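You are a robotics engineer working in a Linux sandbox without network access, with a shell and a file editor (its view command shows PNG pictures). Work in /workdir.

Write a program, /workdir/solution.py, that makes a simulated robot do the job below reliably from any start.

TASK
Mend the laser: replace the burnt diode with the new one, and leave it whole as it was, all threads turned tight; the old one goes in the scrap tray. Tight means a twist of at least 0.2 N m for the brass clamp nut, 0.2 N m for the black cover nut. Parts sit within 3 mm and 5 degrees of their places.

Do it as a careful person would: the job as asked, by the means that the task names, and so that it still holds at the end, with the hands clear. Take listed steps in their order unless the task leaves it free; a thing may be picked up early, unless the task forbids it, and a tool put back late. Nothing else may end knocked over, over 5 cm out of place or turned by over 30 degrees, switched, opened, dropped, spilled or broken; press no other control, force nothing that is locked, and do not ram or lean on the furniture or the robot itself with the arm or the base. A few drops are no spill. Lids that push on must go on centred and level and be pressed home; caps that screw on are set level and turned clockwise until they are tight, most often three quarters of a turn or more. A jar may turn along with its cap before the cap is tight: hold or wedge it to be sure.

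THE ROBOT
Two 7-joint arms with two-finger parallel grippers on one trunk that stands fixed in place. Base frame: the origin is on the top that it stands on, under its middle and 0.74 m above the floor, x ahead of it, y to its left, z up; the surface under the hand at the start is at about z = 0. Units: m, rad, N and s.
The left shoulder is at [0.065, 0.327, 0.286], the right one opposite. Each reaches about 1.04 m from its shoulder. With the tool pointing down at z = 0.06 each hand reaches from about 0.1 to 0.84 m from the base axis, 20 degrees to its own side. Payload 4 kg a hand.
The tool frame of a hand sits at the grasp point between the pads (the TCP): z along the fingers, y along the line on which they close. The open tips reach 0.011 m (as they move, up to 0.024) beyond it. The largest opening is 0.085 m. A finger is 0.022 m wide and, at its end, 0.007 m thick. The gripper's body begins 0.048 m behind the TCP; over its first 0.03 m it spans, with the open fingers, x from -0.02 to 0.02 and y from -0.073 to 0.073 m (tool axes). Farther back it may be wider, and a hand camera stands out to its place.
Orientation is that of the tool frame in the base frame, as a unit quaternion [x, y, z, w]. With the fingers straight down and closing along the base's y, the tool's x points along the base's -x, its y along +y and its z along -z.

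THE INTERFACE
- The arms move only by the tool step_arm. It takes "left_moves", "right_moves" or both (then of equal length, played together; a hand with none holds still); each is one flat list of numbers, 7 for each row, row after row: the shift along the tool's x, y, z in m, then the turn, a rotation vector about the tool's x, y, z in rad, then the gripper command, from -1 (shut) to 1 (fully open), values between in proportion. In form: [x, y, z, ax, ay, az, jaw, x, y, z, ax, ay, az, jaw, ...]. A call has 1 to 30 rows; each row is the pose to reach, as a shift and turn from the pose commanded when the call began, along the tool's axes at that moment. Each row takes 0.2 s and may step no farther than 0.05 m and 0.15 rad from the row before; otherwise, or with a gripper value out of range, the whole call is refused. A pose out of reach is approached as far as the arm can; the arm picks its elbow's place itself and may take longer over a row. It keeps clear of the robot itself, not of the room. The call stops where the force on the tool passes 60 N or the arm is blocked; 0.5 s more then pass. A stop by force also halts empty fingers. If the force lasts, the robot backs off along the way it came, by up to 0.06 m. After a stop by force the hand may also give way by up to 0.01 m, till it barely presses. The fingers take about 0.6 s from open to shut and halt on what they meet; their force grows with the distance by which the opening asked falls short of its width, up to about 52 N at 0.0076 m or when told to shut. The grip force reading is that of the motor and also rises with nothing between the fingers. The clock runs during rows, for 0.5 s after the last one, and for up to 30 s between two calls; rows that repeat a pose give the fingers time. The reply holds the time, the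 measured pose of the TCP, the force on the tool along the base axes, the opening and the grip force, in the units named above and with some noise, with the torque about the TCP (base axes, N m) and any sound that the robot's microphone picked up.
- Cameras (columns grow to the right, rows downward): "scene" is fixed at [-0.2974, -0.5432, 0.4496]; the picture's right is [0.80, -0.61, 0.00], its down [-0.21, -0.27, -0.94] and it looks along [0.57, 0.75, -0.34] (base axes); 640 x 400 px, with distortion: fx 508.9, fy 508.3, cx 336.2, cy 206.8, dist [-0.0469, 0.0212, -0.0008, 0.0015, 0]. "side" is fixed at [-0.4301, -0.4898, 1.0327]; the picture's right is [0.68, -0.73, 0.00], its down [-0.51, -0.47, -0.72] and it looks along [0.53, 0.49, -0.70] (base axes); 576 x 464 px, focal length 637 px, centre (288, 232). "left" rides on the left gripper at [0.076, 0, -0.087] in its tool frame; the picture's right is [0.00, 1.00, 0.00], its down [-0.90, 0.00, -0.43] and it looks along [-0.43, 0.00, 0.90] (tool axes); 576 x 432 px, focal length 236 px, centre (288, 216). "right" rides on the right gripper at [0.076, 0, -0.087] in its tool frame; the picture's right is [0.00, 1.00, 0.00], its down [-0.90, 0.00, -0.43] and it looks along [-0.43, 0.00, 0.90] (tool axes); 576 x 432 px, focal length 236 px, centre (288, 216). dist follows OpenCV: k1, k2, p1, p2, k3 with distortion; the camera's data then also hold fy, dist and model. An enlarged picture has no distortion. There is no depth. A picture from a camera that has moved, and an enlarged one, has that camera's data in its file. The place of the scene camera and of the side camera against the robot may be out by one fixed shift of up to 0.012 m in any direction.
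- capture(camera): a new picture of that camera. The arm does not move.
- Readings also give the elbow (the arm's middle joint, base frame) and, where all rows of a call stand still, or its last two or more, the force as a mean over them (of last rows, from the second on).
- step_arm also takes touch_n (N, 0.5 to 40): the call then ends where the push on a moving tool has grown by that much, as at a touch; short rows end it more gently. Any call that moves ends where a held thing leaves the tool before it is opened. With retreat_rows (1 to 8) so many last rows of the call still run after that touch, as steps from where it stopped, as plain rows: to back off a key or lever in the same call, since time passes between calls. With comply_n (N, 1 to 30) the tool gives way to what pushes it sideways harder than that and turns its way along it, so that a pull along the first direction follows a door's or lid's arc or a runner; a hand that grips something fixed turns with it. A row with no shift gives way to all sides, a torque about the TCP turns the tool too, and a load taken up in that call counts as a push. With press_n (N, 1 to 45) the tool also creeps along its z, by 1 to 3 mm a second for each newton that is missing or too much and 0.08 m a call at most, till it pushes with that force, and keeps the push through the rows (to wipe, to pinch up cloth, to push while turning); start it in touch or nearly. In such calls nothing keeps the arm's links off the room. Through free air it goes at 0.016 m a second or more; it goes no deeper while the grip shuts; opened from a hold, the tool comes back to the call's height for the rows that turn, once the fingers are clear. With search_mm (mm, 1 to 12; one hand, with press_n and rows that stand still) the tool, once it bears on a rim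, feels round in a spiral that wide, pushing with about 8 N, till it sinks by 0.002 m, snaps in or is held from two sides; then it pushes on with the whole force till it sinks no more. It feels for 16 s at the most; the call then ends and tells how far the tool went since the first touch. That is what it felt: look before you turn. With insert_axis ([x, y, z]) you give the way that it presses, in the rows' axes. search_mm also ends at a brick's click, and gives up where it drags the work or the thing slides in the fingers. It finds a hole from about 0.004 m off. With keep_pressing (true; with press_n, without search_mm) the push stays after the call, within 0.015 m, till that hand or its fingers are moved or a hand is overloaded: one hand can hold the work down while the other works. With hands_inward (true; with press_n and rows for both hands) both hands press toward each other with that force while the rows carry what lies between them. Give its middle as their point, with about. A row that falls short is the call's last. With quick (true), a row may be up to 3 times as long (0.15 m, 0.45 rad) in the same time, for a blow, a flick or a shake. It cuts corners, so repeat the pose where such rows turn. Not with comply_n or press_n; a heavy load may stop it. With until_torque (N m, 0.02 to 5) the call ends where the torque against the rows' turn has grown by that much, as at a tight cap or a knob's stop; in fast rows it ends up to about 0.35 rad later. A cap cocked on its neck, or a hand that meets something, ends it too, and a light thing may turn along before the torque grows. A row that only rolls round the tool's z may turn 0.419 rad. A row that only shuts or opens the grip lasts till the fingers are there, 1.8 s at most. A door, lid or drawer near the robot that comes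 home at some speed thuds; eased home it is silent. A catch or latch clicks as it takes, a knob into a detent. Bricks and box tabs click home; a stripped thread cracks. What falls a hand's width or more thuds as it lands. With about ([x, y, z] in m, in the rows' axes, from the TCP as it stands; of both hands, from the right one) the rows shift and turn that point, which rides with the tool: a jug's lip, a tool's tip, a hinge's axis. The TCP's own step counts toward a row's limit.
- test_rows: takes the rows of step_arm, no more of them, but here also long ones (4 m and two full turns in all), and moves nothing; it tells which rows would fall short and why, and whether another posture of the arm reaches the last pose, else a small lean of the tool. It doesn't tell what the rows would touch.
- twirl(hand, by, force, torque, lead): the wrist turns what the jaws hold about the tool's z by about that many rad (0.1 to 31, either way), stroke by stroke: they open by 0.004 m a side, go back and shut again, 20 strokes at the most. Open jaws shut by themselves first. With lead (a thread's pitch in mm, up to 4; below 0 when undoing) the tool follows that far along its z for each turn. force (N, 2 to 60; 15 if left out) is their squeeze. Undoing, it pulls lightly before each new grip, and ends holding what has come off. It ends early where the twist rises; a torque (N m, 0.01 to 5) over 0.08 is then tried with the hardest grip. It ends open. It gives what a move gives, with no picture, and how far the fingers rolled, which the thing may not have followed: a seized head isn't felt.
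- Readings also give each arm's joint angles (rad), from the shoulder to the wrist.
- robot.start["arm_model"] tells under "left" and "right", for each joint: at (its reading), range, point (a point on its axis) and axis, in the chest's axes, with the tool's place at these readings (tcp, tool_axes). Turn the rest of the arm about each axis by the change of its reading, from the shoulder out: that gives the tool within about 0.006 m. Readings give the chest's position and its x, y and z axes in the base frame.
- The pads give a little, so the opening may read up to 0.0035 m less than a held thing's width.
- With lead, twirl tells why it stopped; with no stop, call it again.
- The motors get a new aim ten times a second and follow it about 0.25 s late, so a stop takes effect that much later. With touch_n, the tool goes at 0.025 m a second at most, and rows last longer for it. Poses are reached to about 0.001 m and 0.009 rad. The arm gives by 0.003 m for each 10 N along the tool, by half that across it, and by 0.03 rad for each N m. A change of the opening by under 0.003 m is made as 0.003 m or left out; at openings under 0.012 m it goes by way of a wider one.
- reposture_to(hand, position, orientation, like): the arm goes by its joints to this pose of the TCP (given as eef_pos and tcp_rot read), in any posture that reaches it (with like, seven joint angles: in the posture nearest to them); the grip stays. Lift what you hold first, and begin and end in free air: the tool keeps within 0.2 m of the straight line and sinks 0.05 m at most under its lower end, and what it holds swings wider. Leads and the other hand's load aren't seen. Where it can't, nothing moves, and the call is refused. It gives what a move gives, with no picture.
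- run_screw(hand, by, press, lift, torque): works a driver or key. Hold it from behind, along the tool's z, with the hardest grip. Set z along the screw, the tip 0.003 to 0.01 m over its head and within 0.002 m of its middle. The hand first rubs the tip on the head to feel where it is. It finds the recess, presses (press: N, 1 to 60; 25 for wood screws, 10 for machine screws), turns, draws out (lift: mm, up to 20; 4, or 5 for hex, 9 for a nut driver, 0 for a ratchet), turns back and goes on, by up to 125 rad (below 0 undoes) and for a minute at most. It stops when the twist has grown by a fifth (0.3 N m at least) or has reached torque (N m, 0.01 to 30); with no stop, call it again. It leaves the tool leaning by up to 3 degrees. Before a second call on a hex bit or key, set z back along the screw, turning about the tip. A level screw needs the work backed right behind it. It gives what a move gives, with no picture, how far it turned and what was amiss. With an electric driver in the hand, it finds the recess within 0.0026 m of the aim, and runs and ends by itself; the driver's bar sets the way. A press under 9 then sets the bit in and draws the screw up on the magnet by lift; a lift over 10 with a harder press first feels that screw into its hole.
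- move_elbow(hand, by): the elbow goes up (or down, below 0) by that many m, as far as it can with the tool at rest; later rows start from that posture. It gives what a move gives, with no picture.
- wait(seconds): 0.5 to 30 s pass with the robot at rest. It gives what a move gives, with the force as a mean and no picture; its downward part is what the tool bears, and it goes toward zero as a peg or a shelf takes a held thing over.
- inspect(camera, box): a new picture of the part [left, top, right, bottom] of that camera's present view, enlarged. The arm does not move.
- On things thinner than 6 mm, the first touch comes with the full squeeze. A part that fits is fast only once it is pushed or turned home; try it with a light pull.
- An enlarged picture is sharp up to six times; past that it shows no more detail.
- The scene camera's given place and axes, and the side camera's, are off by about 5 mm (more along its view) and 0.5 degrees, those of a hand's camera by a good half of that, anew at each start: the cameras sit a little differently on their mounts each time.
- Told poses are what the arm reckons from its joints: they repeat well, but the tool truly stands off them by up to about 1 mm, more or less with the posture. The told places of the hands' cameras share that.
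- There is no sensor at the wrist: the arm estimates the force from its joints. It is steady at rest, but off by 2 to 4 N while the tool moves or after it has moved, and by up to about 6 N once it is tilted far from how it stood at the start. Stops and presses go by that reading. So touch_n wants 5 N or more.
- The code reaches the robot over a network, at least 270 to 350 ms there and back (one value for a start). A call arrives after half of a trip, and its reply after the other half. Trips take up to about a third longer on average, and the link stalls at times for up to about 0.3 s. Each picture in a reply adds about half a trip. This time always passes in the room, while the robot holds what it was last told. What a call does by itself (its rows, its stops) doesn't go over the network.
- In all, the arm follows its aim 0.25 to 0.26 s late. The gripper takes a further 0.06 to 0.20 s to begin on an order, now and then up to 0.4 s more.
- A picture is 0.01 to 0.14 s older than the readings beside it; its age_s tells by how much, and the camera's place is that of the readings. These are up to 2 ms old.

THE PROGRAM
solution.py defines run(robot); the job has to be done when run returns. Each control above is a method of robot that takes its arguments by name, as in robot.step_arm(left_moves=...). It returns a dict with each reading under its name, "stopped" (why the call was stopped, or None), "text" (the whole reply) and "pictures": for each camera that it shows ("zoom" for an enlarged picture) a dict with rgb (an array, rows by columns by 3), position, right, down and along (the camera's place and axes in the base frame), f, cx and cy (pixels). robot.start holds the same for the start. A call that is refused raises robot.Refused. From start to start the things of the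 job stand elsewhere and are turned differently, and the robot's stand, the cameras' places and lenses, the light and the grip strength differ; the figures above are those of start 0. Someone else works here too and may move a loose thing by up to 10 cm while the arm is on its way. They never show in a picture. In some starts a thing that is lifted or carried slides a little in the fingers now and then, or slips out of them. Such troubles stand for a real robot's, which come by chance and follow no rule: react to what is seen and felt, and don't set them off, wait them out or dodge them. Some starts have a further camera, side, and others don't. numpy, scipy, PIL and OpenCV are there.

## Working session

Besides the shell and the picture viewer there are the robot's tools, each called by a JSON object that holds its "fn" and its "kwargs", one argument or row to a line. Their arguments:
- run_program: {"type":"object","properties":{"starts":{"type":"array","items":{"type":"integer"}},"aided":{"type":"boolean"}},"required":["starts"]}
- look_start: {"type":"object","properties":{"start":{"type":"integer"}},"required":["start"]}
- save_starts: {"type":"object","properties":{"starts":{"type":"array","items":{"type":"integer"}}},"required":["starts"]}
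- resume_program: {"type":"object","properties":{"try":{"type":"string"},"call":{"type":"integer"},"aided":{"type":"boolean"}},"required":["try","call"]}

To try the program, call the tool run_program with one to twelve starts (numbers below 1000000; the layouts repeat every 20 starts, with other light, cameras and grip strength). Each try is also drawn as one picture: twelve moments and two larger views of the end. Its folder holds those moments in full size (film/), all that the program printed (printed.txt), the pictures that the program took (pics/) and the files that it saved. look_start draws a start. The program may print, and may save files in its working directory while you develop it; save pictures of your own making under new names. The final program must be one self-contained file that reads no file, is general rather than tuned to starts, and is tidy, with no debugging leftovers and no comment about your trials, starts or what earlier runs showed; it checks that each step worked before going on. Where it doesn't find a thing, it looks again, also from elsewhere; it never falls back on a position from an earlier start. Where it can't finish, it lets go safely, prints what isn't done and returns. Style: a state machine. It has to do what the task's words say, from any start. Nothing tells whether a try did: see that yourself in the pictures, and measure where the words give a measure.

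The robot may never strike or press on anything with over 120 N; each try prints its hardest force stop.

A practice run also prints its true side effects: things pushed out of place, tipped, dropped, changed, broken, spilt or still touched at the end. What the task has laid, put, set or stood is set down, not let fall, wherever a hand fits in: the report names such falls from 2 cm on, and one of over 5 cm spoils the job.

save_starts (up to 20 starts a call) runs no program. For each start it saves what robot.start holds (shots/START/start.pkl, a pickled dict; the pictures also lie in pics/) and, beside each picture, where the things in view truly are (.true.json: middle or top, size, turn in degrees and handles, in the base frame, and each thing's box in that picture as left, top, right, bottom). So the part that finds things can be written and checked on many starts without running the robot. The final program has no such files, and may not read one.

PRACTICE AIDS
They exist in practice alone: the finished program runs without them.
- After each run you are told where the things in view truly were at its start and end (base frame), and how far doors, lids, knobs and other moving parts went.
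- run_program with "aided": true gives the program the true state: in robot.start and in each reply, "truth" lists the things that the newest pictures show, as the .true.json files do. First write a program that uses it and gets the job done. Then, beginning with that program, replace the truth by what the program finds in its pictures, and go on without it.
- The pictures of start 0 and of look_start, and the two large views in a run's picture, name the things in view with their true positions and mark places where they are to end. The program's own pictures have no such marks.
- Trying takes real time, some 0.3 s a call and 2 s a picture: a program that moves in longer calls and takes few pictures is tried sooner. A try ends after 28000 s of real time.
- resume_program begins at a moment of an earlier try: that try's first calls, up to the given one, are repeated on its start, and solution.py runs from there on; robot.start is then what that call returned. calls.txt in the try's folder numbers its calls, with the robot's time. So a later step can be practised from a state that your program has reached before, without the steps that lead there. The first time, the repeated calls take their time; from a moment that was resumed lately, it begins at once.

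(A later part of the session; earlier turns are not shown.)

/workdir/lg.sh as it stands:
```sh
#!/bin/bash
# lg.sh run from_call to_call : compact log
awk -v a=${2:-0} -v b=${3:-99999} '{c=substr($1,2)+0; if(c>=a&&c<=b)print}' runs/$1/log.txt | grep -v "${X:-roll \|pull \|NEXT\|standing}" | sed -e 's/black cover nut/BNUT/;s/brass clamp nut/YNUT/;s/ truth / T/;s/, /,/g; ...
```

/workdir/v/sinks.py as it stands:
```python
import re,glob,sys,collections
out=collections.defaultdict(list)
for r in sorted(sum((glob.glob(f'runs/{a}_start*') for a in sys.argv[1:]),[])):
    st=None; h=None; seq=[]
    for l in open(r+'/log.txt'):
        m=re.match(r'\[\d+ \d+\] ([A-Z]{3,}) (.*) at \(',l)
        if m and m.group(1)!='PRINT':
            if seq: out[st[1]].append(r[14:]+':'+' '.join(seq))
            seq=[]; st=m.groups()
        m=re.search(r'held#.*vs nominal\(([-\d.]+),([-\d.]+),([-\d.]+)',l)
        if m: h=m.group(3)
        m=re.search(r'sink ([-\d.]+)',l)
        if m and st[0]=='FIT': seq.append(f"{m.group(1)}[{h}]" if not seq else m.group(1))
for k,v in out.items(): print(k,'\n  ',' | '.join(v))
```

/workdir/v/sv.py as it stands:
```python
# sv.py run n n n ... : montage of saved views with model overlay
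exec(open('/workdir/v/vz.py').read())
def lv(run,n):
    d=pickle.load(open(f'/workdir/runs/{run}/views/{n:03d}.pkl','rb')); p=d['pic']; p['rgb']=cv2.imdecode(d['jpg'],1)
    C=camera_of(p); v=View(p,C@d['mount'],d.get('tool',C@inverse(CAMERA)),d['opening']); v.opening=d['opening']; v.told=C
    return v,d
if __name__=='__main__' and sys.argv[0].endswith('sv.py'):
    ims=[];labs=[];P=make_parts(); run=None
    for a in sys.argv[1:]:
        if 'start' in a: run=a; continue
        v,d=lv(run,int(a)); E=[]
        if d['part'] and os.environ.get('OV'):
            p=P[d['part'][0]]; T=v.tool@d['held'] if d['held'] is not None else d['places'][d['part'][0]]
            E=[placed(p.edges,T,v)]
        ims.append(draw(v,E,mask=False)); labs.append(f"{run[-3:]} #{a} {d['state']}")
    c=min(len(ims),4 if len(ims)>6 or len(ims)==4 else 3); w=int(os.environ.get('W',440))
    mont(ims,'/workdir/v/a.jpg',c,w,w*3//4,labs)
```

```bash
cd /workdir; python3 v/sinks.py 038; for r in runs/038_*; do echo $r $(grep " laser (" $r/log.txt | sed 's/.*mount//;s/truth.*//') ; grep TURN_TIGHT $r/log.txt | awk '{printf "%s ", $4}'; echo; done; for r in runs/038_*; do echo $r; awk '/FIT new diode/{p=1} /CHECK|FIND|PARK/{p=0} p&&/sink/' $r/log.txt | cut -c1-170; done
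```

```text
new diode 
   202:-0.1[0.3] | 206:0.3[0.1] | 21:0.4[0.1] | 213:3.0[-1.5] 3.0 2.7 2.7 2.6 -1.0 | 218:0.9[0.9] | 219:0.1[-1.1] | 305:0.5[0.1] | 308:-0.0[-0.1] | 31:-0.1[0.3] | 314:0.5[0.2] | 42:-0.2[-0.3] | 59:2.9[-0.4] 1.6
clamp bar 
   202:-0.2[-0.1] | 206:0.8[0.9] | 21:0.3[0.6] | 213:0.4[0.9] | 218:1.7[1.6] | 219:1.8[0.9] | 305:-0.1[-0.4] | 308:-0.2[0.0] | 31:0.4[0.2] | 314:1.8[3.1] | 42:0.9[0.7] | 59:2.1[0.4]
brass clamp nut 
   202:0.5[0.0] | 206:0.3[0.8] | 21:-0.0[0.1] | 213:0.6[1.1] | 218:0.5[0.6] | 219:0.3[-0.1] | 305:-0.3[-0.5] | 308:-0.3[-0.0] | 31:0.1[0.1] | 314:0.9[1.2] | 42:0.2[0.6] | 59:0.5[0.4]
heat shield 
   202:0.8[0.4] | 206:0.6[0.5] | 21:0.8[-6.2] | 213:0.9[1.1] | 218:0.5[-0.2] | 219:-0.8[0.0] | 305:0.4[0.2] | 308:0.1[-1.0] | 31:0.8[0.2] | 314:0.8[0.7] | 42:0.5[0.6] | 59:0.7[0.3]
red cover 
   202:0.1[-0.2] | 206:0.6[0.5] | 21:-0.1[0.5] | 213:0.8[0.4] | 218:0.7[0.2] | 219:0.5[0.2] | 305:0.1[-0.1] | 308:-0.1[0.1] | 31:0.3[0.1] | 314:0.0[0.4] | 42:0.7[0.5] | 59:-0.0[0.2]
black cover nut 
   202:0.3[0.0] | 202:0.5[0.5] | 206:0.8[1.3] | 206:0.8[0.8] | 21:0.8[0.5] | 21:0.5[3.6] | 213:0.2[0.3] | 213:0.1[-0.4] | 218:0.9[0.6] | 218:0.1[-0.1] | 219:0.5[0.2] | 219:-2.4[0.7] | 305:0.4[0.8] | 305:0.3[0.2] | 308:-0.1[0.0] | 308:0.4[0.6] | 31:0.2[-0.3] | 31:0.1[-0.4] | 314:1.2[1.3] | 314:-0.1[0.1] | 42:0.2[0.1] | 42:0.3[0.3] | 59:0.4[0.5] | 59:0.3[-2.8]
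runs/038_start202 [ 0.6785 -4.0493 -4.8033] [0.0597 0.0606 0.0727] 0.92 off [-0.2463 -0.1952 0. ]
0.305 0.221 0.333 0.303 
runs/038_start206 [ 0.1445 0.2948 -0.8041] [ 0.1091 -0.3212 0.1062] 0.87 off [-0.0183 -0.3305 0. ]
0.253 0.264 0.375 0.452 0.142 0.328 
runs/038_start21 [ 0.6057 -0.298 -5.0214] [-0.3999 -0.1667 0.1885] 0.95 off [-0.2129 -0.1303 0. ]
-0.068 0.201 0.379 0.244 0.317 -0.009 0.107 0.412 
runs/038_start213 [-0.4752 2.9208 -3.2757] [-0.363 0.2377 -0.0216] 0.95 off [-0.1145 0.0729 0. ]
-0.018 0.052 0.229 0.399 -0.053 0.057 0.507 0.096 0.267 0.367 
runs/038_start218 [-1.1376 4.217 -6.8129] [-0.2518 -0.0639 -0.4201] 0.93 off [-0.7616 -0.0585 0. ]
0.312 0.289 0.392 
runs/038_start219 [1.6373 0.9401 0.6696] [-0.0776 -0.21 0.1514] 0.9 off [-0.0126 -0.0429 0. ]
0.357 0.313 0.368 
runs/038_start305 [-1.6418 1.1877 -0.0217] [-0.2599 0.2075 -0.2465] 0.91 off [0.0716 0.537 0. ]
0.388 0.430 0.422 
runs/038_start308 [-2.114 -0.1821 -5.8463] [-0.0343 0.4608 -0.1207] 0.88 off [0.2211 0.195 0. ]
0.372 0.410 0.333 
runs/038_start31 [-0.4265 -1.6366 -4.2534] [-0.2293 0.1017 -0.3157] 0.94 off [-0.0793 0.1737 0. ]
0.287 0.418 0.348 
runs/038_start314 [-0.8009 -0.1198 -7.0068] [ 0.0483 0.2096 -0.0943] 0.93 off [-0.1648 -0.2721 0. ]
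0.184 0.474 0.365 0.328 
runs/038_start42 [-2.2659 -0.4304 2.3348] [-0.2279 -0.0159 -0.0804] 0.93 off [-0.0316 0.1103 0. ]
0.380 0.512 0.308 
runs/038_start59 [-0.0646 -1.3457 0.1515] [-0.0046 0.0014 0.3912] 0.91 off [ 0.0395 -0.2076 0. ]
0.058 0.289 0.419 0.294 
runs/038_start202
[489 919]   sink -0.1 lateral [-0.1  0.4] [-0.9, -2.1, 3.5] aim(0.0,0.0,0.0|y-0.0 t0.0) is(-0.1,0.4,-0.1|y0.1 t0.0)
runs/038_start206
[435 787]   sink 0.3 lateral [0.  0.4] [-0.7, -3.3, 2.9] aim(0.0,0.0,-0.0|y-0.0 t1.5) is(0.0,0.5,0.3|y-0.1 t1.1)
runs/038_start21
[427 760]   sink 0.4 lateral [0.1 0.9] [3.3, -0.5, 0.9] aim(0.0,-0.0,-0.0|y0.0 t0.0) is(0.1,0.9,0.4|y-0.1 t0.0)
runs/038_start213
[418 782]   sink 3.0 lateral [0.3 0.1] [-1.4, -2.4, 2.1] aim(0.0,0.0,0.0|y0.0 t0.6) is(0.3,0.1,3.1|y0.2 t0.5)
[433 798]   sink 3.0 lateral [0.3 0.1] [-1.4, -0.3, 1.9] aim(1.4,-0.0,0.0|y0.0 t0.2) is(1.7,0.1,3.0|y0.1 t0.2)
[452 819]   sink 2.7 lateral [0.6 0.2] [-1.5, -0.7, 3.9] aim(0.0,1.4,0.0|y0.0 t0.0) is(0.8,1.6,2.8|y0.4 t0.2)
[467 834]   sink 2.7 lateral [-0.4  0.7] [-2.3, -0.5, 2.4] aim(-0.0,0.0,0.0|y0.0 t0.0) is(-0.3,0.7,2.9|y0.1 t0.0)
[482 850]   sink 2.6 lateral [-0.1  0.8] [-1.9, -1.1, 3.0] aim(-1.4,0.0,-0.0|y0.0 t1.0) is(-1.5,0.7,2.8|y-0.1 t0.7)
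[503 872]   sink -1.0 lateral [0.3 0.3] [-2.2, -2.2, 3.1] aim(-0.0,-1.4,-0.0|y0.0 t1.4) is(0.4,-1.2,-1.0|y-0.0 t1.0)
runs/038_start218
[431 822]   sink 0.9 lateral [ 0.4 -0.1] [-2.0, -3.1, 3.1] aim(0.0,-0.0,0.0|y0.0 t0.8) is(0.4,-0.1,1.0|y-0.4 t0.6)
runs/038_start219
[459 851]   sink 0.1 lateral [0.5 0.5] [-0.8, -0.5, 3.6] aim(-0.0,-0.0,-0.0|y-0.0 t0.0) is(0.5,0.6,0.2|y-0.1 t0.0)
runs/038_start305
[429 785]   sink 0.5 lateral [-0.3  0.8] [-1.7, -0.2, 2.7] aim(0.0,0.0,0.0|y0.0 t0.0) is(-0.3,0.8,0.5|y-0.3 t0.0)
runs/038_start308
[431 795]   sink -0.0 lateral [0. 0.] [-0.2, 0.3, 2.3] aim(0.0,0.0,-0.0|y0.0 t0.0) is(0.1,-0.0,-0.0|y0.4 t0.4)
runs/038_start31
[428 763]   sink -0.1 lateral [0.5 0.4] [1.0, 0.4, 3.5] aim(0.0,0.0,-0.0|y-0.0 t0.0) is(0.5,0.5,-0.1|y0.1 t0.0)
runs/038_start314
[447 810]   sink 0.5 lateral [0.7 0.7] [0.8, 0.8, 5.4] aim(0.0,0.0,0.0|y0.0 t0.5) is(0.8,0.6,0.5|y0.0 t0.4)
runs/038_start42
[501 886]   sink -0.2 lateral [0.2 0.5] [-2.0, -0.8, 2.5] aim(-0.0,0.0,-0.0|y0.0 t0.0) is(0.2,0.4,-0.1|y-0.1 t0.0)
runs/038_start59
[453 844]   sink 2.9 lateral [-0.   0.6] [1.2, 0.0, 5.9] aim(-0.0,0.0,0.0|y-0.0 t0.8) is(-0.1,0.8,3.0|y-0.1 t0.7)
[468 861]   sink 1.6 lateral [0.6 0.2] [-0.1, 0.5, 5.8] aim(0.0,1.4,0.0|y-0.0 t0.9) is(0.6,1.6,1.6|y0.2 t0.7)
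```

{"fn": "run_program", "kwargs": {
  "starts": [400,401,403,404,407,409,410,412,415,416,417,422],
  "aided": true
}}

```text
start 400: the program ran to its end; ended at 1808 s after 1129 calls; force stops 0; side effects: none; picture: runs/039_start400/film.png
truly, at the start (base frame, m): diode middle [0.314, -0.091, 0.008], turned -100.0 degrees; red laser cover middle [0.21, 0.12, 0.07], turned -90.0 degrees; black cover nut middle [0.21, 0.188, 0.11], turned -90.0 degrees; black cover nut middle [0.21, 0.052, 0.11], turned -90.0 degrees; scrap tray top [0.14, -0.095, 0.004], turned 117.0 degrees; laser leaflet middle [0.481, 0.195, 0.133], turned -95.0 degrees; diode keeper middle [0.346, -0.158, 0.01], turned -57.0 degrees; scrap tray middle [0.14, -0.095, 0.013], turned -63.0 degrees
truly, at the end (base frame, m): diode middle [0.228, 0.137, 0.042], turned -90.0 degrees; red laser cover middle [0.21, 0.12, 0.069], turned -90.0 degrees; black cover nut middle [0.21, 0.188, 0.11], turned -98.0 degrees; black cover nut middle [0.21, 0.052, 0.11], turned -88.0 degrees; burnt diode middle [0.142, -0.089, 0.012], turned 71.0 degrees; scrap tray top [0.14, -0.095, 0.004], turned 117.0 degrees; scrap tray middle [0.14, -0.095, 0.013], turned -63.0 degrees; laser leaflet middle [0.481, 0.195, 0.133], turned -95.0 degrees; diode keeper middle [0.346, -0.158, 0.01], turned -57.0 degrees
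the laser is mended
time 1807.8 calls 1129 pics 74 cpu 26

start 401: the program ran to its end; ended at 1550 s after 912 calls; force stops 0; side effects: none; picture: runs/039_start401/film.png
truly, at the start (base frame, m): diode middle [0.348, 0.021, 0.008], turned -96.0 degrees; red laser cover middle [0.21, 0.17, 0.07], turned -90.0 degrees; black cover nut middle [0.21, 0.238, 0.11], turned -90.0 degrees; black cover nut middle [0.21, 0.102, 0.11], turned -90.0 degrees; scrap tray top [0.258, -0.2, 0.004], turned 54.0 degrees; laser leaflet middle [0.474, 0.296, 0.133], turned -93.0 degrees; diode keeper middle [0.3, -0.065, 0.01], turned -90.0 degrees
truly, at the end (base frame, m): diode middle [0.227, 0.186, 0.042], turned -90.0 degrees; red laser cover middle [0.21, 0.17, 0.069], turned -90.0 degrees; black cover nut middle [0.21, 0.238, 0.11], turned -90.0 degrees; black cover nut middle [0.21, 0.102, 0.11], turned -102.0 degrees; burnt diode middle [0.264, -0.195, 0.012], turned 32.0 degrees; scrap tray top [0.258, -0.2, 0.004], turned 54.0 degrees; diode keeper middle [0.3, -0.065, 0.01], turned -90.0 degrees; laser leaflet middle [0.474, 0.296, 0.133], turned -93.0 degrees; scrap tray middle [0.258, -0.2, 0.013], turned -126.0 degrees
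the laser is mended
time 1549.7 calls 912 pics 82 cpu 32

start 403: the program ran to its end; ended at 1707 s after 1033 calls; force stops 0; side effects: none; picture: runs/039_start403/film.png
truly, at the start (base frame, m): diode middle [0.147, -0.071, 0.008], turned 54.0 degrees; red laser cover middle [0.16, 0.17, 0.07], turned -90.0 degrees; black cover nut middle [0.16, 0.238, 0.11], turned -90.0 degrees; black cover nut middle [0.16, 0.102, 0.11], turned -90.0 degrees; scrap tray top [0.036, -0.196, 0.004], turned 121.0 degrees; diode keeper middle [0.25, -0.065, 0.01], turned -90.0 degrees; laser leaflet middle [0.367, 0.288, 0.133], turned -90.0 degrees
truly, at the end (base frame, m): diode middle [0.177, 0.187, 0.042], turned -90.0 degrees; red laser cover middle [0.16, 0.17, 0.069], turned -90.0 degrees; black cover nut middle [0.16, 0.238, 0.11], turned 10.0 degrees; black cover nut middle [0.16, 0.102, 0.11], turned -86.0 degrees; burnt diode middle [0.034, -0.189, 0.012], turned 101.0 degrees; scrap tray top [0.036, -0.196, 0.004], turned 121.0 degrees; laser leaflet middle [0.367, 0.288, 0.133], turned -90.0 degrees; diode keeper middle [0.25, -0.065, 0.01], turned -90.0 degrees; scrap tray middle [0.036, -0.196, 0.013], turned -59.0 degrees
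the laser is mended
time 1706.5 calls 1033 pics 79 cpu 27

start 404: the program ran to its end; ended at 1782 s after 1045 calls; force stops 0; side effects: none; picture: runs/039_start404/film.png
truly, at the start (base frame, m): diode middle [0.264, 0.217, 0.008], turned 101.0 degrees; red laser cover middle [0.16, 0.17, 0.07], turned -90.0 degrees; black cover nut middle [0.16, 0.238, 0.11], turned -90.0 degrees; black cover nut middle [0.16, 0.102, 0.11], turned -90.0 degrees; scrap tray top [0.119, -0.073, 0.004], turned 97.0 degrees; laser leaflet middle [0.419, 0.09, 0.133], turned -91.0 degrees; diode keeper middle [0.25, -0.065, 0.01], turned -90.0 degrees; scrap tray middle [0.119, -0.073, 0.013], turned -83.0 degrees
truly, at the end (base frame, m): diode middle [0.177, 0.187, 0.042], turned -90.0 degrees; red laser cover middle [0.16, 0.17, 0.069], turned -90.0 degrees; black cover nut middle [0.16, 0.238, 0.11], turned 150.0 degrees; black cover nut middle [0.16, 0.102, 0.11], turned 173.0 degrees; burnt diode middle [0.12, -0.064, 0.012], turned 77.0 degrees; scrap tray top [0.119, -0.073, 0.004], turned 97.0 degrees; laser leaflet middle [0.419, 0.09, 0.133], turned -91.0 degrees; scrap tray middle [0.119, -0.073, 0.013], turned -83.0 degrees; diode keeper middle [0.25, -0.065, 0.01], turned -90.0 degrees
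the laser is mended
time 1782.3 calls 1045 pics 78 cpu 31

start 407: the program ran to its end; ended at 1689 s after 996 calls; force stops 0; side effects: none; picture: runs/039_start407/film.png
truly, at the start (base frame, m): diode middle [0.339, 0.15, 0.008], turned 71.0 degrees; red laser cover middle [0.21, 0.22, 0.07], turned -90.0 degrees; black cover nut middle [0.21, 0.288, 0.11], turned -90.0 degrees; black cover nut middle [0.21, 0.152, 0.11], turned -90.0 degrees; scrap tray top [0.162, -0.032, 0.004], turned 71.0 degrees; laser leaflet middle [0.49, 0.122, 0.133], turned -94.0 degrees; diode keeper middle [0.3, -0.015, 0.01], turned -90.0 degrees; scrap tray middle [0.162, -0.032, 0.013], turned -109.0 degrees
truly, at the end (base frame, m): diode middle [0.228, 0.236, 0.042], turned -90.0 degrees; red laser cover middle [0.21, 0.219, 0.069], turned -90.0 degrees; black cover nut middle [0.21, 0.288, 0.11], turned -41.0 degrees; black cover nut middle [0.21, 0.152, 0.11], turned -99.0 degrees; burnt diode middle [0.168, -0.026, 0.012], turned 71.0 degrees; scrap tray top [0.162, -0.032, 0.004], turned 71.0 degrees; scrap tray middle [0.162, -0.032, 0.013], turned -109.0 degrees; laser leaflet middle [0.49, 0.122, 0.133], turned -94.0 degrees; diode keeper middle [0.3, -0.015, 0.01], turned -90.0 degrees
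the laser is mended
time 1689.0 calls 996 pics 74 cpu 26

start 409: the program ran to its end; ended at 1717 s after 978 calls; force stops 0; side effects: none; picture: runs/039_start409/film.png
truly, at the start (base frame, m): diode middle [0.438, 0.013, 0.008], turned 94.0 degrees; red laser cover middle [0.31, 0.17, 0.07], turned -90.0 degrees; black cover nut middle [0.31, 0.238, 0.11], turned -90.0 degrees; black cover nut middle [0.31, 0.102, 0.11], turned -90.0 degrees; scrap tray top [0.265, -0.145, 0.004], turned 94.0 degrees; diode keeper middle [0.4, -0.065, 0.01], turned -90.0 degrees; laser leaflet middle [0.581, 0.131, 0.133], turned -86.0 degrees; scrap tray middle [0.265, -0.145, 0.013], turned -86.0 degrees
truly, at the end (base frame, m): diode middle [0.327, 0.187, 0.042], turned -89.0 degrees; red laser cover middle [0.31, 0.17, 0.07], turned -90.0 degrees; black cover nut middle [0.31, 0.238, 0.11], turned -95.0 degrees; black cover nut middle [0.31, 0.102, 0.11], turned -87.0 degrees; burnt diode middle [0.272, -0.14, 0.012], turned 42.0 degrees; scrap tray top [0.265, -0.145, 0.004], turned 94.0 degrees; laser leaflet middle [0.581, 0.131, 0.133], turned -86.0 degrees; diode keeper middle [0.4, -0.065, 0.01], turned -90.0 degrees; scrap tray middle [0.265, -0.145, 0.013], turned -86.0 degrees
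fit: something is in the way of the heat shield
the laser is mended
time 1717.2 calls 978 pics 94 cpu 31

start 410: the program ran to its end; ended at 2399 s after 1432 calls; force stops 0; side effects: none; picture: runs/039_start410/film.png
truly, at the start (base frame, m): diode middle [0.378, -0.024, 0.008], turned -179.0 degrees; red laser cover middle [0.26, 0.12, 0.07], turned -90.0 degrees; black cover nut middle [0.26, 0.188, 0.11], turned -90.0 degrees; black cover nut middle [0.26, 0.052, 0.11], turned -90.0 degrees; scrap tray top [0.195, -0.09, 0.004], turned -26.0 degrees; laser leaflet middle [0.536, 0.112, 0.133], turned -87.0 degrees; diode keeper middle [0.35, -0.115, 0.01], turned -90.0 degrees; scrap tray middle [0.195, -0.09, 0.013], turned 154.0 degrees
truly, at the end (base frame, m): diode middle [0.278, 0.136, 0.042], turned -90.0 degrees; red laser cover middle [0.26, 0.12, 0.07], turned -90.0 degrees; black cover nut middle [0.26, 0.188, 0.11], turned 5.0 degrees; black cover nut middle [0.26, 0.052, 0.11], turned -90.0 degrees; burnt diode middle [0.202, -0.084, 0.012], turned 60.0 degrees; scrap tray top [0.195, -0.09, 0.004], turned -26.0 degrees; scrap tray middle [0.195, -0.09, 0.013], turned 154.0 degrees; laser leaflet middle [0.536, 0.112, 0.133], turned -87.0 degrees; diode keeper middle [0.35, -0.115, 0.01], turned -90.0 degrees
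the laser is mended
time 2399.0 calls 1432 pics 131 cpu 112

start 412: the program ran to its end; ended at 1653 s after 897 calls; force stops 0; side effects: none; picture: runs/039_start412/film.png
truly, at the start (base frame, m): diode middle [0.23, 0.03, 0.008], turned 50.0 degrees; red laser cover middle [0.31, 0.17, 0.07], turned -90.0 degrees; black cover nut middle [0.31, 0.238, 0.11], turned -90.0 degrees; black cover nut middle [0.31, 0.102, 0.11], turned -90.0 degrees; scrap tray top [0.254, -0.212, 0.004], turned 87.0 degrees; laser leaflet middle [0.557, 0.275, 0.133], turned -87.0 degrees; diode keeper middle [0.4, -0.065, 0.01], turned -90.0 degrees; scrap tray middle [0.254, -0.212, 0.013], turned -93.0 degrees
truly, at the end (base frame, m): diode middle [0.327, 0.187, 0.042], turned -90.0 degrees; red laser cover middle [0.31, 0.17, 0.069], turned -90.0 degrees; black cover nut middle [0.31, 0.238, 0.11], turned -92.0 degrees; black cover nut middle [0.31, 0.102, 0.11], turned -95.0 degrees; diode keeper middle [0.4, -0.065, 0.01], turned -90.0 degrees; laser leaflet middle [0.557, 0.275, 0.133], turned -87.0 degrees; scrap tray middle [0.254, -0.211, 0.013], turned -93.0 degrees
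the laser is mended
time 1653.2 calls 897 pics 76 cpu 29

start 415: the program ran to its end; ended at 1514 s after 875 calls; force stops 0; side effects: none; picture: runs/039_start415/film.png
truly, at the start (base frame, m): diode middle [0.312, -0.171, 0.008], turned 138.0 degrees; red laser cover middle [0.26, 0.12, 0.07], turned -90.0 degrees; black cover nut middle [0.26, 0.188, 0.11], turned -90.0 degrees; black cover nut middle [0.26, 0.052, 0.11], turned -90.0 degrees; scrap tray top [0.18, -0.152, 0.004], turned 74.0 degrees; laser leaflet middle [0.475, 0.213, 0.133], turned -84.0 degrees; diode keeper middle [0.36, -0.124, 0.01], turned -118.0 degrees; scrap tray middle [0.18, -0.152, 0.013], turned -106.0 degrees
truly, at the end (base frame, m): diode middle [0.278, 0.137, 0.042], turned -90.0 degrees; red laser cover middle [0.26, 0.12, 0.069], turned -90.0 degrees; black cover nut middle [0.26, 0.188, 0.11], turned -91.0 degrees; black cover nut middle [0.26, 0.052, 0.11], turned -179.0 degrees; burnt diode middle [0.186, -0.148, 0.012], turned 56.0 degrees; scrap tray top [0.18, -0.152, 0.004], turned 74.0 degrees; laser leaflet middle [0.475, 0.213, 0.133], turned -84.0 degrees; diode keeper middle [0.36, -0.124, 0.01], turned -118.0 degrees; scrap tray middle [0.18, -0.152, 0.013], turned -106.0 degrees
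fit: the new diode needs another grip
the laser is mended
time 1513.7 calls 875 pics 78 cpu 31

start 416: the program ran to its end; ended at 1620 s after 961 calls; force stops 0; side effects: none; picture: runs/039_start416/film.png
truly, at the start (base frame, m): diode middle [0.421, -0.012, 0.008], turned 121.0 degrees; red laser cover middle [0.31, 0.07, 0.07], turned -90.0 degrees; black cover nut middle [0.31, 0.138, 0.11], turned -90.0 degrees; black cover nut middle [0.31, 0.002, 0.11], turned -90.0 degrees; scrap tray top [0.177, -0.185, 0.004], turned 77.0 degrees; laser leaflet middle [0.601, 0.003, 0.133], turned -90.0 degrees; diode keeper middle [0.4, -0.165, 0.01], turned -90.0 degrees; scrap tray middle [0.177, -0.185, 0.013], turned -103.0 degrees
truly, at the end (base frame, m): diode middle [0.328, 0.086, 0.042], turned -90.0 degrees; red laser cover middle [0.31, 0.071, 0.07], turned -90.0 degrees; black cover nut middle [0.31, 0.138, 0.11], turned -177.0 degrees; black cover nut middle [0.31, 0.002, 0.11], turned -89.0 degrees; burnt diode middle [0.189, -0.185, 0.012], turned 52.0 degrees; scrap tray top [0.177, -0.185, 0.004], turned 77.0 degrees; diode keeper middle [0.4, -0.165, 0.01], turned -90.0 degrees; laser leaflet middle [0.601, 0.003, 0.133], turned -90.0 degrees; scrap tray middle [0.177, -0.185, 0.013], turned -103.0 degrees
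the laser is mended
time 1619.8 calls 961 pics 86 cpu 32

start 417: the program ran to its end; ended at 1634 s after 919 calls; force stops 0; side effects: none; picture: runs/039_start417/film.png
truly, at the start (base frame, m): diode middle [0.362, 0.107, 0.008], turned -151.0 degrees; red laser cover middle [0.26, 0.22, 0.07], turned -90.0 degrees; black cover nut middle [0.26, 0.288, 0.11], turned -90.0 degrees; black cover nut middle [0.26, 0.152, 0.11], turned -90.0 degrees; scrap tray top [0.203, 0.033, 0.004], turned -31.0 degrees; diode keeper middle [0.35, -0.015, 0.01], turned -90.0 degrees; laser leaflet middle [0.525, 0.279, 0.133], turned -90.0 degrees; scrap tray middle [0.203, 0.033, 0.013], turned 149.0 degrees
truly, at the end (base frame, m): diode middle [0.278, 0.236, 0.042], turned -90.0 degrees; red laser cover middle [0.26, 0.221, 0.07], turned -90.0 degrees; black cover nut middle [0.26, 0.288, 0.11], turned -83.0 degrees; black cover nut middle [0.26, 0.152, 0.11], turned -98.0 degrees; burnt diode middle [0.207, 0.04, 0.012], turned 70.0 degrees; scrap tray top [0.203, 0.033, 0.004], turned -31.0 degrees; scrap tray middle [0.203, 0.033, 0.013], turned 149.0 degrees; diode keeper middle [0.35, -0.015, 0.01], turned -90.0 degrees; laser leaflet middle [0.525, 0.279, 0.133], turned -90.0 degrees
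the laser is mended
time 1633.9 calls 919 pics 77 cpu 30

start 422: the program ran to its end; ended at 1814 s after 1115 calls; force stops 0; side effects: none; picture: runs/039_start422/film.png
truly, at the start (base frame, m): diode middle [0.347, 0.018, 0.008], turned 178.0 degrees; red laser cover middle [0.21, 0.22, 0.07], turned -90.0 degrees; black cover nut middle [0.21, 0.288, 0.11], turned -90.0 degrees; black cover nut middle [0.21, 0.152, 0.11], turned -90.0 degrees; scrap tray top [0.149, 0.021, 0.004], turned 50.0 degrees; diode keeper middle [0.308, -0.042, 0.01], turned -78.0 degrees; laser leaflet middle [0.495, 0.235, 0.133], turned -91.0 degrees; scrap tray middle [0.149, 0.021, 0.013], turned -130.0 degrees
truly, at the end (base frame, m): diode middle [0.228, 0.237, 0.042], turned -90.0 degrees; red laser cover middle [0.21, 0.22, 0.069], turned -90.0 degrees; black cover nut middle [0.21, 0.288, 0.11], turned -39.0 degrees; black cover nut middle [0.21, 0.152, 0.11], turned -94.0 degrees; burnt diode middle [0.143, 0.031, 0.012], turned 75.0 degrees; scrap tray top [0.149, 0.021, 0.004], turned 50.0 degrees; scrap tray middle [0.149, 0.021, 0.013], turned -130.0 degrees; laser leaflet middle [0.495, 0.235, 0.133], turned -91.0 degrees; diode keeper middle [0.308, -0.042, 0.01], turned -78.0 degrees
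the laser is mended
time 1814.0 calls 1115 pics 78 cpu 31
```

```bash
cd /workdir; grep -n "^\[[0-9 ]*\] [A-Z]\{4,\} " runs/039_start410/log.txt | grep -v NEXT | awk '{print $1,$3,$4,$5}' | sed 's/.*\[//' | tr '\n' ';' ; echo; for r in runs/039_*; do echo -n "$r "; grep TURN_TIGHT $r/log.txt | awk '{printf "%s ", $4}'; echo; done; python3 v/sinks.py 039 | head -4
```

```text
0 CLEAR at (374.0,-42.6,325.8|y-0.0;5 CALIBRATE at (373.8,-42.9,360.4|y0.0;20 SURVEY at (249.2,121.3,210.4|y-169.9;26 FIND black cover;29 GRASP black cover;39 LOOSEN black cover;96 LIFT black cover;97 PARK black cover;111 CHECK black cover;112 FIND black cover;116 GRASP black cover;125 LOOSEN black cover;180 LIFT black cover;181 PARK black cover;195 CHECK black cover;196 FIND red cover;199 GRASP red cover;208 LIFT red cover;209 PARK red cover;223 CHECK red cover;224 FIND heat shield;227 GRASP heat shield;236 LIFT heat shield;237 PARK heat shield;251 CHECK heat shield;252 FIND brass clamp;256 GRASP brass clamp;266 LOOSEN brass clamp;319 LIFT brass clamp;320 PARK brass clamp;334 CHECK brass clamp;335 FIND clamp bar;338 GRASP clamp bar;347 LIFT clamp bar;348 PARK clamp bar;361 CHECK clamp bar;362 FIND burnt diode;366 GRASP burnt diode;378 LIFT burnt diode;379 SCRAP burnt diode;395 CHECK burnt diode;396 FIND new diode;400 GRASP new diode;409 LIFT new diode;410 PARK new diode;422 FIND new diode;425 GRASP new diode;434 LIFT new diode;460 CHECK new diode;461 FIND clamp bar;464 GRASP clamp bar;473 LIFT clamp bar;474 PARK clamp bar;488 FIND clamp bar;491 GRASP clamp bar;501 LIFT clamp bar;502 PARK clamp bar;515 FIND clamp bar;519 GRASP clamp bar;528 LIFT clamp bar;529 PARK clamp bar;542 FIND clamp bar;545 GRASP clamp bar;555 LIFT clamp bar;556 PARK clamp bar;569 FIND clamp bar;572 GRASP clamp bar;581 LIFT clamp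 bar;582 PARK clamp bar;595 FIND clamp bar;598 GRASP clamp bar;607 LIFT clamp bar;608 PARK clamp bar;622 FIND clamp bar;625 GRASP clamp bar;635 LIFT clamp bar;636 PARK clamp bar;649 FIND clamp bar;652 GRASP clamp bar;663 LIFT clamp bar;664 PARK clamp bar;678 FIND clamp bar;681 GRASP clamp bar;691 LIFT clamp bar;692 PARK clamp bar;705 FIND clamp bar;709 GRASP clamp bar;718 LIFT clamp bar;719 PARK clamp bar;733 FIND clamp bar;736 GRASP clamp bar;748 LIFT clamp bar;779 CHECK clamp bar;780 FIND brass clamp;783 GRASP brass clamp;794 LIFT brass clamp;795 PARK brass clamp;808 FIND brass clamp;811 GRASP brass clamp;823 LIFT brass clamp;824 PARK brass clamp;837 FIND brass clamp;840 GRASP brass clamp;849 LIFT brass clamp;850 PARK brass clamp;863 FIND brass clamp;866 GRASP brass clamp;875 LIFT brass clamp;876 PARK brass clamp;889 FIND brass clamp;892 GRASP brass clamp;903 LIFT brass clamp;904 PARK brass clamp;917 FIND brass clamp;920 GRASP brass clamp;931 LIFT brass clamp;932 PARK brass clamp;945 FIND brass clamp;948 GRASP brass clamp;958 LIFT brass clamp;978 TIGHTEN brass clamp;1098 CHECK brass clamp;1099 FIND heat shield;1103 GRASP heat shield;1112 LIFT heat shield;1136 CHECK heat shield;1137 FIND red cover;1140 GRASP red cover;1151 LIFT red cover;1177 CHECK red cover;1178 FIND black cover;1181 GRASP black cover;1190 LIFT black cover;1191 PARK black cover;1204 FIND black cover;1207 GRASP black cover;1216 LIFT black cover;1217 PARK black cover;1230 FIND black cover;1233 GRASP black cover;1244 LIFT black cover;1264 TIGHTEN black cover;1330 CHECK black cover;1331 FIND black cover;1336 GRASP black cover;1345 LIFT black cover;1362 TIGHTEN black cover;1430 CHECK black cover;1432 PRINT the laser;1432 PRINT time 2399.0;
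runs/039_start400 0.147 -0.092 0.326 -0.147 0.435 0.097 -0.086 0.454 
runs/039_start401 0.365 0.464 0.253 0.492 
runs/039_start403 0.372 0.417 0.297 
runs/039_start404 0.338 0.350 0.267 0.333 
runs/039_start407 -0.027 0.368 0.301 0.369 
runs/039_start409 0.311 0.043 0.472 0.278 
runs/039_start410 0.213 0.419 0.296 0.358 
runs/039_start412 0.438 0.364 0.228 0.526 
runs/039_start415 0.328 0.430 0.338 
runs/039_start416 0.370 0.373 0.406 
runs/039_start417 0.514 0.055 0.301 0.295 
runs/039_start422 0.030 0.396 0.015 0.199 0.402 0.363 
new diode 
   400:-0.2[-0.1] | 401:-0.1[-0.3] | 403:-0.2[0.2] | 404:-0.0[0.0] | 407:0.1[-2.5] | 409:-0.0[-0.3] | 410:1.1[-1.4] | 412:0.4[0.9] | 415:-0.5[-0.5] | 416:3.0[-0.3] 3.8 3.6 3.9 3.3 -0.3 | 417:1.2[0.4] | 422:2.1[0.4]
clamp bar 
   400:-0.9[-0.3] | 401:1.3[0.0] | 403:7.2[1.6] 18.4 1.6 | 404:7.9[2.5] 2.8 | 407:0.6[-0.1] | 409:1.4[1.2] | 410:-0.1[-2.5] | 412:1.0[1.1] | 415:0.6[0.8] | 416:-0.6[-2.3] | 417:3.1[1.4] | 422:0.3[0.8]
```

```bash
cd /workdir && X="roll \|pull \|NEXT\|FIND\|GRASP\|PARK" C=200 ./lg.sh 039_start410 455 580
```

```text
[458 838]   sink 1.1 lateral [-0.5 -0.1] [-2.3,-0.5,3.6] aim(0.0,0.0,-0.0|t0.0) is(-0.4,-0.0,1.2|y0.1 t0.0)
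[460 841] CHECK new diode (279.1,130.5,100.1|y-90.0 t153.2) w 0.0246
[461 841]   see#47 new diode (279.0,135.9,41.8|y-0.1 t0.0) off(-0.1,-0.5,-0.2|t0.0) [0.88] T[0.279,0.136,0.042] -90.0 15
[464 848]   see#48 clamp bar (515.4,-238.3,0.4|y-89.7 t0.5)  [0.93] T[0.515,-0.241,0.005] -180.0 0
[464 848]   standing (515.4,-238.4,0.0|y-89.7 t0.0) moved [-0.0396 -0.118  -0.414 ] [0.93]
[465 848]   grip (515.5,-276.4,25.5|y-89.7 t180.0) lean -0 w 0.0157 o 0.0197 mountable False put 0.00 1.9s
[469 855]   see#49 clamp bar (515.4,-238.4,-2.0|y-90.1 t0.6)  [0.89] T[0.515,-0.241,0.005] -180.0 0
[469 855]   standing (515.2,-237.6,0.0|y-89.7 t0.0) moved [-0.1854  0.891   1.9914] [0.91]
[473 862] LIFT clamp bar (515.8,-275.5,25.7|y-89.8 t179.6) w 0.0152
[478 872]   held#50 clamp bar change(-0.2,-0.4,0.3|y0.6 t0.0) vs nominal(-48.1,-0.4,0.4|y0.6 t0.0) [0.99] w 0.0148
[486 882]   sink -0.4 lateral [-0.1  0.3] [-1.2,-1.3,2.5] 
[488 885]   set_down (520.0,-205.0,0.0|t0.0) True sure True tool (555.3,-204.8,60.1|y-0.3 t179.3) place (516.9,-204.4,-0.2|y0.3 t0.0) q [-0.382,1.246,-1.365,1.583,1.248,1.365,2.0]
[491 887]   see#51 clamp bar (517.2,-204.0,-0.1|y0.1 t0.0)  [0.93] T[0.519,-0.204,0.005] -90.0 0
[491 887]   standing (517.2,-204.0,0.0|y0.1 t0.0) moved [-0.013  -0.0092  0.12  ] [0.93]
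[492 887]   grip (538.7,-204.0,25.5|y-179.9 t180.0) lean -0 w 0.0157 o 0.0247 mountable False put 0.00 1.9s
[497 901]   see#52 clamp bar (515.9,-203.9,-1.1|y0.1 t0.4)  [0.87] T[0.519,-0.204,0.005] -90.0 0
[497 901]   standing (516.7,-203.9,0.0|y0.2 t0.0) moved [0.8521 0.0289 1.0661] [0.86]
[501 907] LIFT clamp bar (538.1,-203.6,25.4|y-179.9 t179.7) w 0.0148
[506 917]   held#53 clamp bar change(0.1,-0.0,1.6|y0.1 t1.1) vs nominal(11.1,0.0,2.0|y-179.9 t1.3) [0.89] w 0.0148
[513 926]   sink 0.5 lateral [ 0.1 -0.1] [-1.3,-0.3,2.2] 
[515 929]   set_down (515.0,-245.0,0.0|y-90.0 t0.0) True sure True tool (514.8,-226.3,60.5|y-89.8 t179.7) place (515.1,-248.0,1.6|y90.2 t1.6) q [-0.393,1.007,-1.089,1.742,1.018,1.07,0.513]
[519 938]   see#54 clamp bar (515.1,-248.3,-1.4|y90.4 t1.4)  [0.91] T[0.515,-0.246,0.005] 0.0 0
[519 938]   standing (515.1,-248.7,0.0|y90.4 t0.0) moved [-0.0064 -0.4572  1.4156] [0.88]
[520 938]   grip (515.1,-245.7,17.8|y-179.6 t180.0) lean -0 w 0.068 o 0.0770 mountable False put 0.00 2.1s
[524 948]   see#55 clamp bar (514.4,-248.8,-1.9|y90.1 t0.6)  [0.82] T[0.515,-0.246,0.005] 0.0 0
[524 948]   standing (515.4,-248.9,0.0|y90.7 t0.0) moved [ 0.9668 -0.022   1.9182] [0.79]
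[528 954] LIFT clamp bar (514.9,-246.0,17.8|y-179.2 t179.9) w 0.0679
[533 965]   held#56 clamp bar change(0.3,0.1,0.4|y-0.5 t0.2) vs nominal(-10.4,2.7,8.7|y-90.5 t0.3) [0.97] w 0.0679
[540 974]   sink 0.7 lateral [ 0.3 -0.6] [-0.5,-1.8,1.8] 
[542 977]   set_down (520.0,-230.0,0.0|y-90.0 t0.0) True sure True tool (520.8,-230.7,53.0|y-89.8 t179.9) place (523.3,-230.6,0.7|y179.6 t0.3) q [-0.391,1.025,-1.075,1.73,1.035,1.066,0.515]
[545 982]   see#57 clamp bar (520.3,-230.8,-7.5|y-180.0 t0.6)  [0.83] T[0.52,-0.231,0.005] 90.0 0
[545 982]   standing (523.7,-230.7,0.0|y-179.4 t0.0) moved [3.4234 0.0616 7.4574] [0.66]
[546 982]   grip (520.8,-238.8,20.3|y-89.4 t180.0) lean -0 w 0.068 o 0.0770 mountable False put 0.00 1.9s
[550 992]   see#58 clamp bar (523.5,-231.0,-0.5|y179.9 t0.7)  [0.94] T[0.52,-0.231,0.005] 90.0 0
[550 992]   standing (523.7,-230.7,0.0|y179.9 t0.0) moved [0.1686 0.3284 0.5178] [0.92]
[555 999] LIFT clamp bar (520.7,-238.2,20.3|y-90.3 t179.9) w 0.0679
[560 1007]   held#59 clamp bar change(-0.1,0.1,-0.1|y0.1 t0.0) vs nominal(-17.4,3.1,5.8|y-89.9 t0.0) [0.95] w 0.0679
[567 1016]   sink 0.1 lateral [0.6 0. ] [-1.0,-1.2,0.6] 
[569 1018]   set_down (520.0,-220.0,0.0|y-90.0 t0.0) True sure True tool (520.2,-227.7,55.3|y-89.8 t179.5) place (523.5,-219.9,0.2|y-179.5 t0.0) q [-0.394,1.025,-1.086,1.728,1.028,1.068,0.522]
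[572 1024]   see#60 clamp bar (520.4,-220.0,-7.2|y-179.5 t0.0)  [0.8] T[0.52,-0.22,0.005] 90.0 0
[572 1024]   standing (523.8,-220.3,0.0|y-179.3 t0.0) moved [ 3.3834 -0.2679  7.158 ] [0.72]
[573 1024]   grip (520.8,-220.3,20.3|y-89.3 t180.0) lean -0 w 0.068 o 0.0720 mountable False put 0.00 1.8s
[577 1034]   see#61 clamp bar (523.7,-219.8,-0.3|y-179.5 t0.6)  [0.95] T[0.52,-0.22,0.005] 90.0 0
[577 1034]   standing (523.7,-219.5,0.0|y-179.6 t0.0) moved [-0.0028  0.2553  0.316 ] [0.94]
```

```bash
cd /workdir && python3 v/sv.py 039_start410 7 10 48 51 54 57 83 86; X="roll \|pull \|NEXT\|FIND\|GRASP\|PARK\|standing\|LIFT\|sink\|held" C=150 ./lg.sh 039_start410 780 850
```

```text
[780 1353]   see#82 clamp bar (246.9,136.1,48.2|y-0.2 t0.8) off(-2.3,0.0,-1.8|y-0.2 t0.8) [0.77] T[0.252,0.136,0.054] -90.0 1
[783 1359]   see#83 YNUT (291.0,-36.3,-1.3|y-89.8 t0.6)  [0.95] T[0.29,-0.036,0.008] -45.0 0
[784 1359]   grip (289.8,-40.6,30.6|y-104.8 t180.0) lean -0 w 0.0256 o 0.0346 mountable False put 0.00 3.5s
[788 1368]   see#84 YNUT (290.7,-35.9,-0.4|y-89.8 t0.5)  [0.99] T[0.29,-0.036,0.008] -45.0 0
[808 1395]   set_down (295.0,-35.0,0.0|y-90.0 t0.0) True sure True tool (295.3,-39.4,64.8|y-90.2 t179.2) place (295.1,-35.1,0.4|y-90.1 t0.0) q [0.33,0
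[811 1397]   see#86 YNUT (295.8,-36.2,-1.3|y-90.1 t0.4)  [0.94] T[0.295,-0.036,0.008] -30.0 0
[812 1397]   grip (291.7,-42.9,30.6|y-120.1 t180.0) lean -0 w 0.0256 o 0.0346 mountable False put 0.00 3.4s
[816 1406]   see#87 YNUT (295.4,-35.6,-0.5|y-90.1 t0.5)  [0.98] T[0.295,-0.036,0.008] -30.0 0
[837 1434]   set_down (295.0,-30.0,0.0|y-90.0 t0.0) True sure True tool (295.8,-38.1,65.5|y-90.0 t178.6) place (294.4,-30.0,1.0|y-89.9 t0.9) q [0.333,
[840 1437]   see#89 YNUT (295.4,-31.0,-0.8|y-89.9 t1.0)  [0.94] T[0.295,-0.031,0.008] 0.0 0
[841 1437]   grip (291.5,-37.8,30.6|y-119.9 t180.0) lean -0 w 0.0256 o 0.0346 mountable False put 0.00 3.4s
[845 1446]   see#90 YNUT (295.3,-30.5,-0.5|y-89.9 t0.5)  [0.97] T[0.295,-0.031,0.008] 0.0 0
```

View /workdir/v/a.jpg

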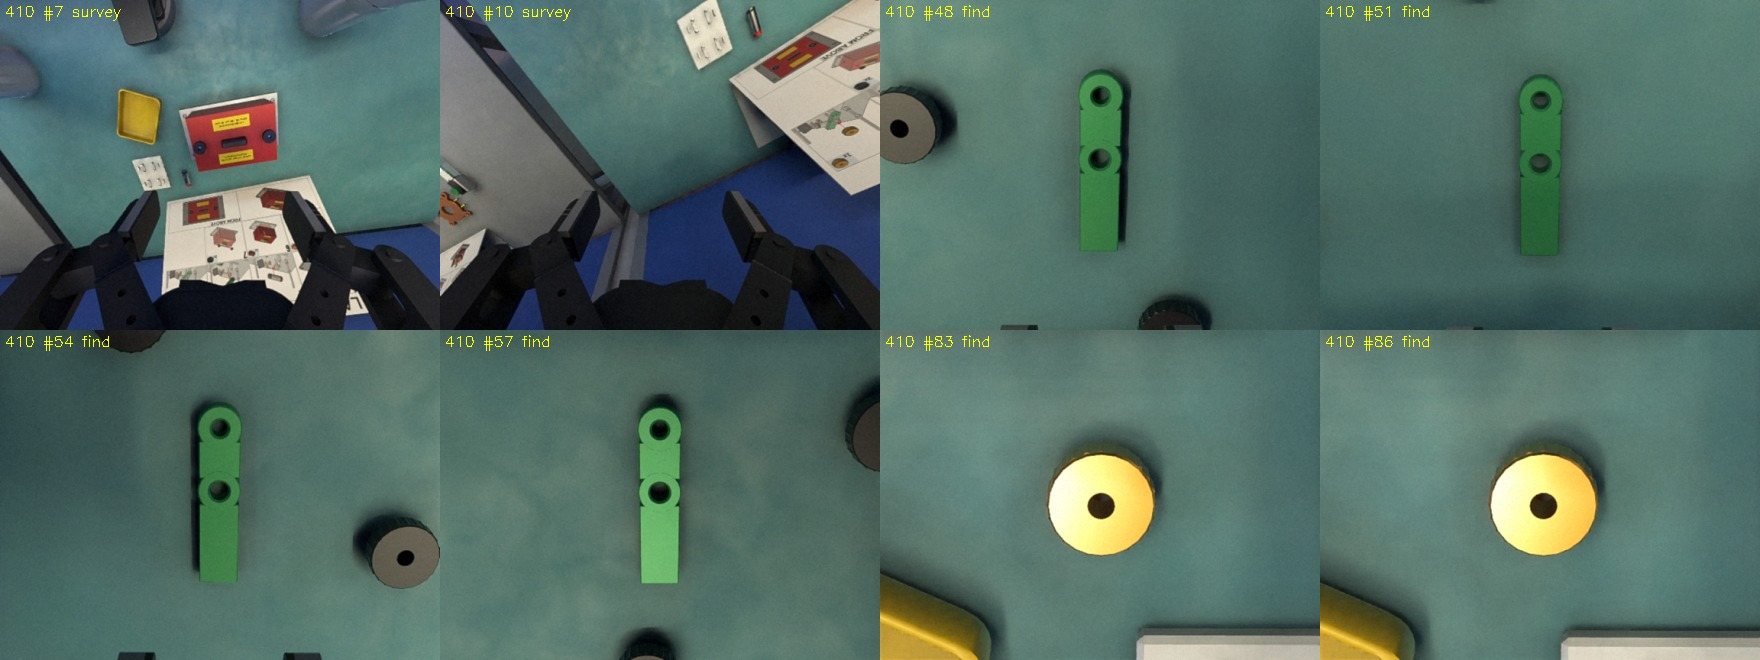

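```bash
cd /workdir && sed -n 95,170p src/a_geom.py
```

```text
    result[:3, 3] = start[:3, 3] + share * (end[:3, 3] - start[:3, 3])
    return result


def corners(xs, ys, zs):
    return np.array([(x, y, z) for x in xs for y in ys for z in zs], float)


def inside(points):
    return np.vstack([points.mean(axis=0) + share * (points - points.mean(axis=0)) for share in (0.5, 0.7, 0.85)])


def grid(x, y, z, half, cell):
    steps = np.arange(-round(half / cell), round(half / cell) + 1) * cell
    return np.stack(np.broadcast_arrays(x + steps[None], y + steps[:, None], z), axis=-1)


# ------------------------------------------------------------------ shapes
# An edge is an array of rows (point, direction); a block is a set of points
# that span a convex solid.

def line(start, end, step=0.002):
    start, end = np.array(start, float), np.array(end, float)
    length = np.linalg.norm(end - start)
    count = max(2, round(length / step))
    points = start + np.outer((np.arange(count) + 0.5) / count, end - start)
    return np.hstack([points, np.tile((end - start) / length, (count, 1))])


def rectangle(size_x, size_y, z, x=0.0, corner=0.001, step=0.002):
    a, b = size_x / 2, size_y / 2
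    return np.vstack([line((x + s * a, corner - b, z), (x + s * a, b - corner, z), step) for s in (1, -1)]
                     + [line((x - a + corner, s * b, z), (x + a - corner, s * b, z), step) for s in (1, -1)])


def circle(radius, z, x=0.0, y=0.0, count=20, around=0.0, span=np.pi):
    t = around + span * (2 * (np.arange(count) + 0.5) / count - 1)
    return np.column_stack([x + radius * np.cos(t), y + radius * np.sin(t), np.full(count, z),
                            -np.sin(t), np.cos(t), np.zeros(count)])


def moved(frame, edges):
    return np.hstack([carry(frame, edges[:, :3]), edges[:, 3:] @ frame[:3, :3].T])


def box(half_x, half_y, top, x=0.0, y=0.0, foot=0.0):
    return corners((x - half_x, x + half_x), (y - half_y, y + half_y), (foot, top))


def drum(radius, top, x=0.0, y=0.0, foot=0.0):
    return np.vstack([circle(radius, z, x, y, 16)[:, :3] for z in (foot, top)])


def tint(hue, width, least=0.25):
    """A function that rates colours from 0 to 1 by how near they come to that hue (degrees)."""
    def rate(rgb):
        hsv = cv2.cvtColor(rgb / 255, cv2.COLOR_RGB2HSV)
        near = np.clip((width - np.abs(wrap(hsv[..., 0] - hue, 360))) / 8 + 0.5, 0, 1)
        return near * np.clip((hsv[..., 1] - least) / 0.12 + 0.5, 0, 1) * (hsv[..., 2] > 0.06)
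    return rate


red, green, yellow, teal = tint(357, 22), tint(143, 22, 0.3), tint(48, 16, 0.4), tint(187, 24, 0.1)


def warm(rgb):
    """Brass and copper, which glare to white."""
    return np.maximum(tint(35, 28, 0.2)(rgb), rgb[..., 0] > 240)


def black(rgb):
    top, low = rgb.max(axis=-1), rgb.min(axis=-1)
    return ((top < 60) | (top < 190) & (top - low < 0.25 * top)).astype(np.float32)
```

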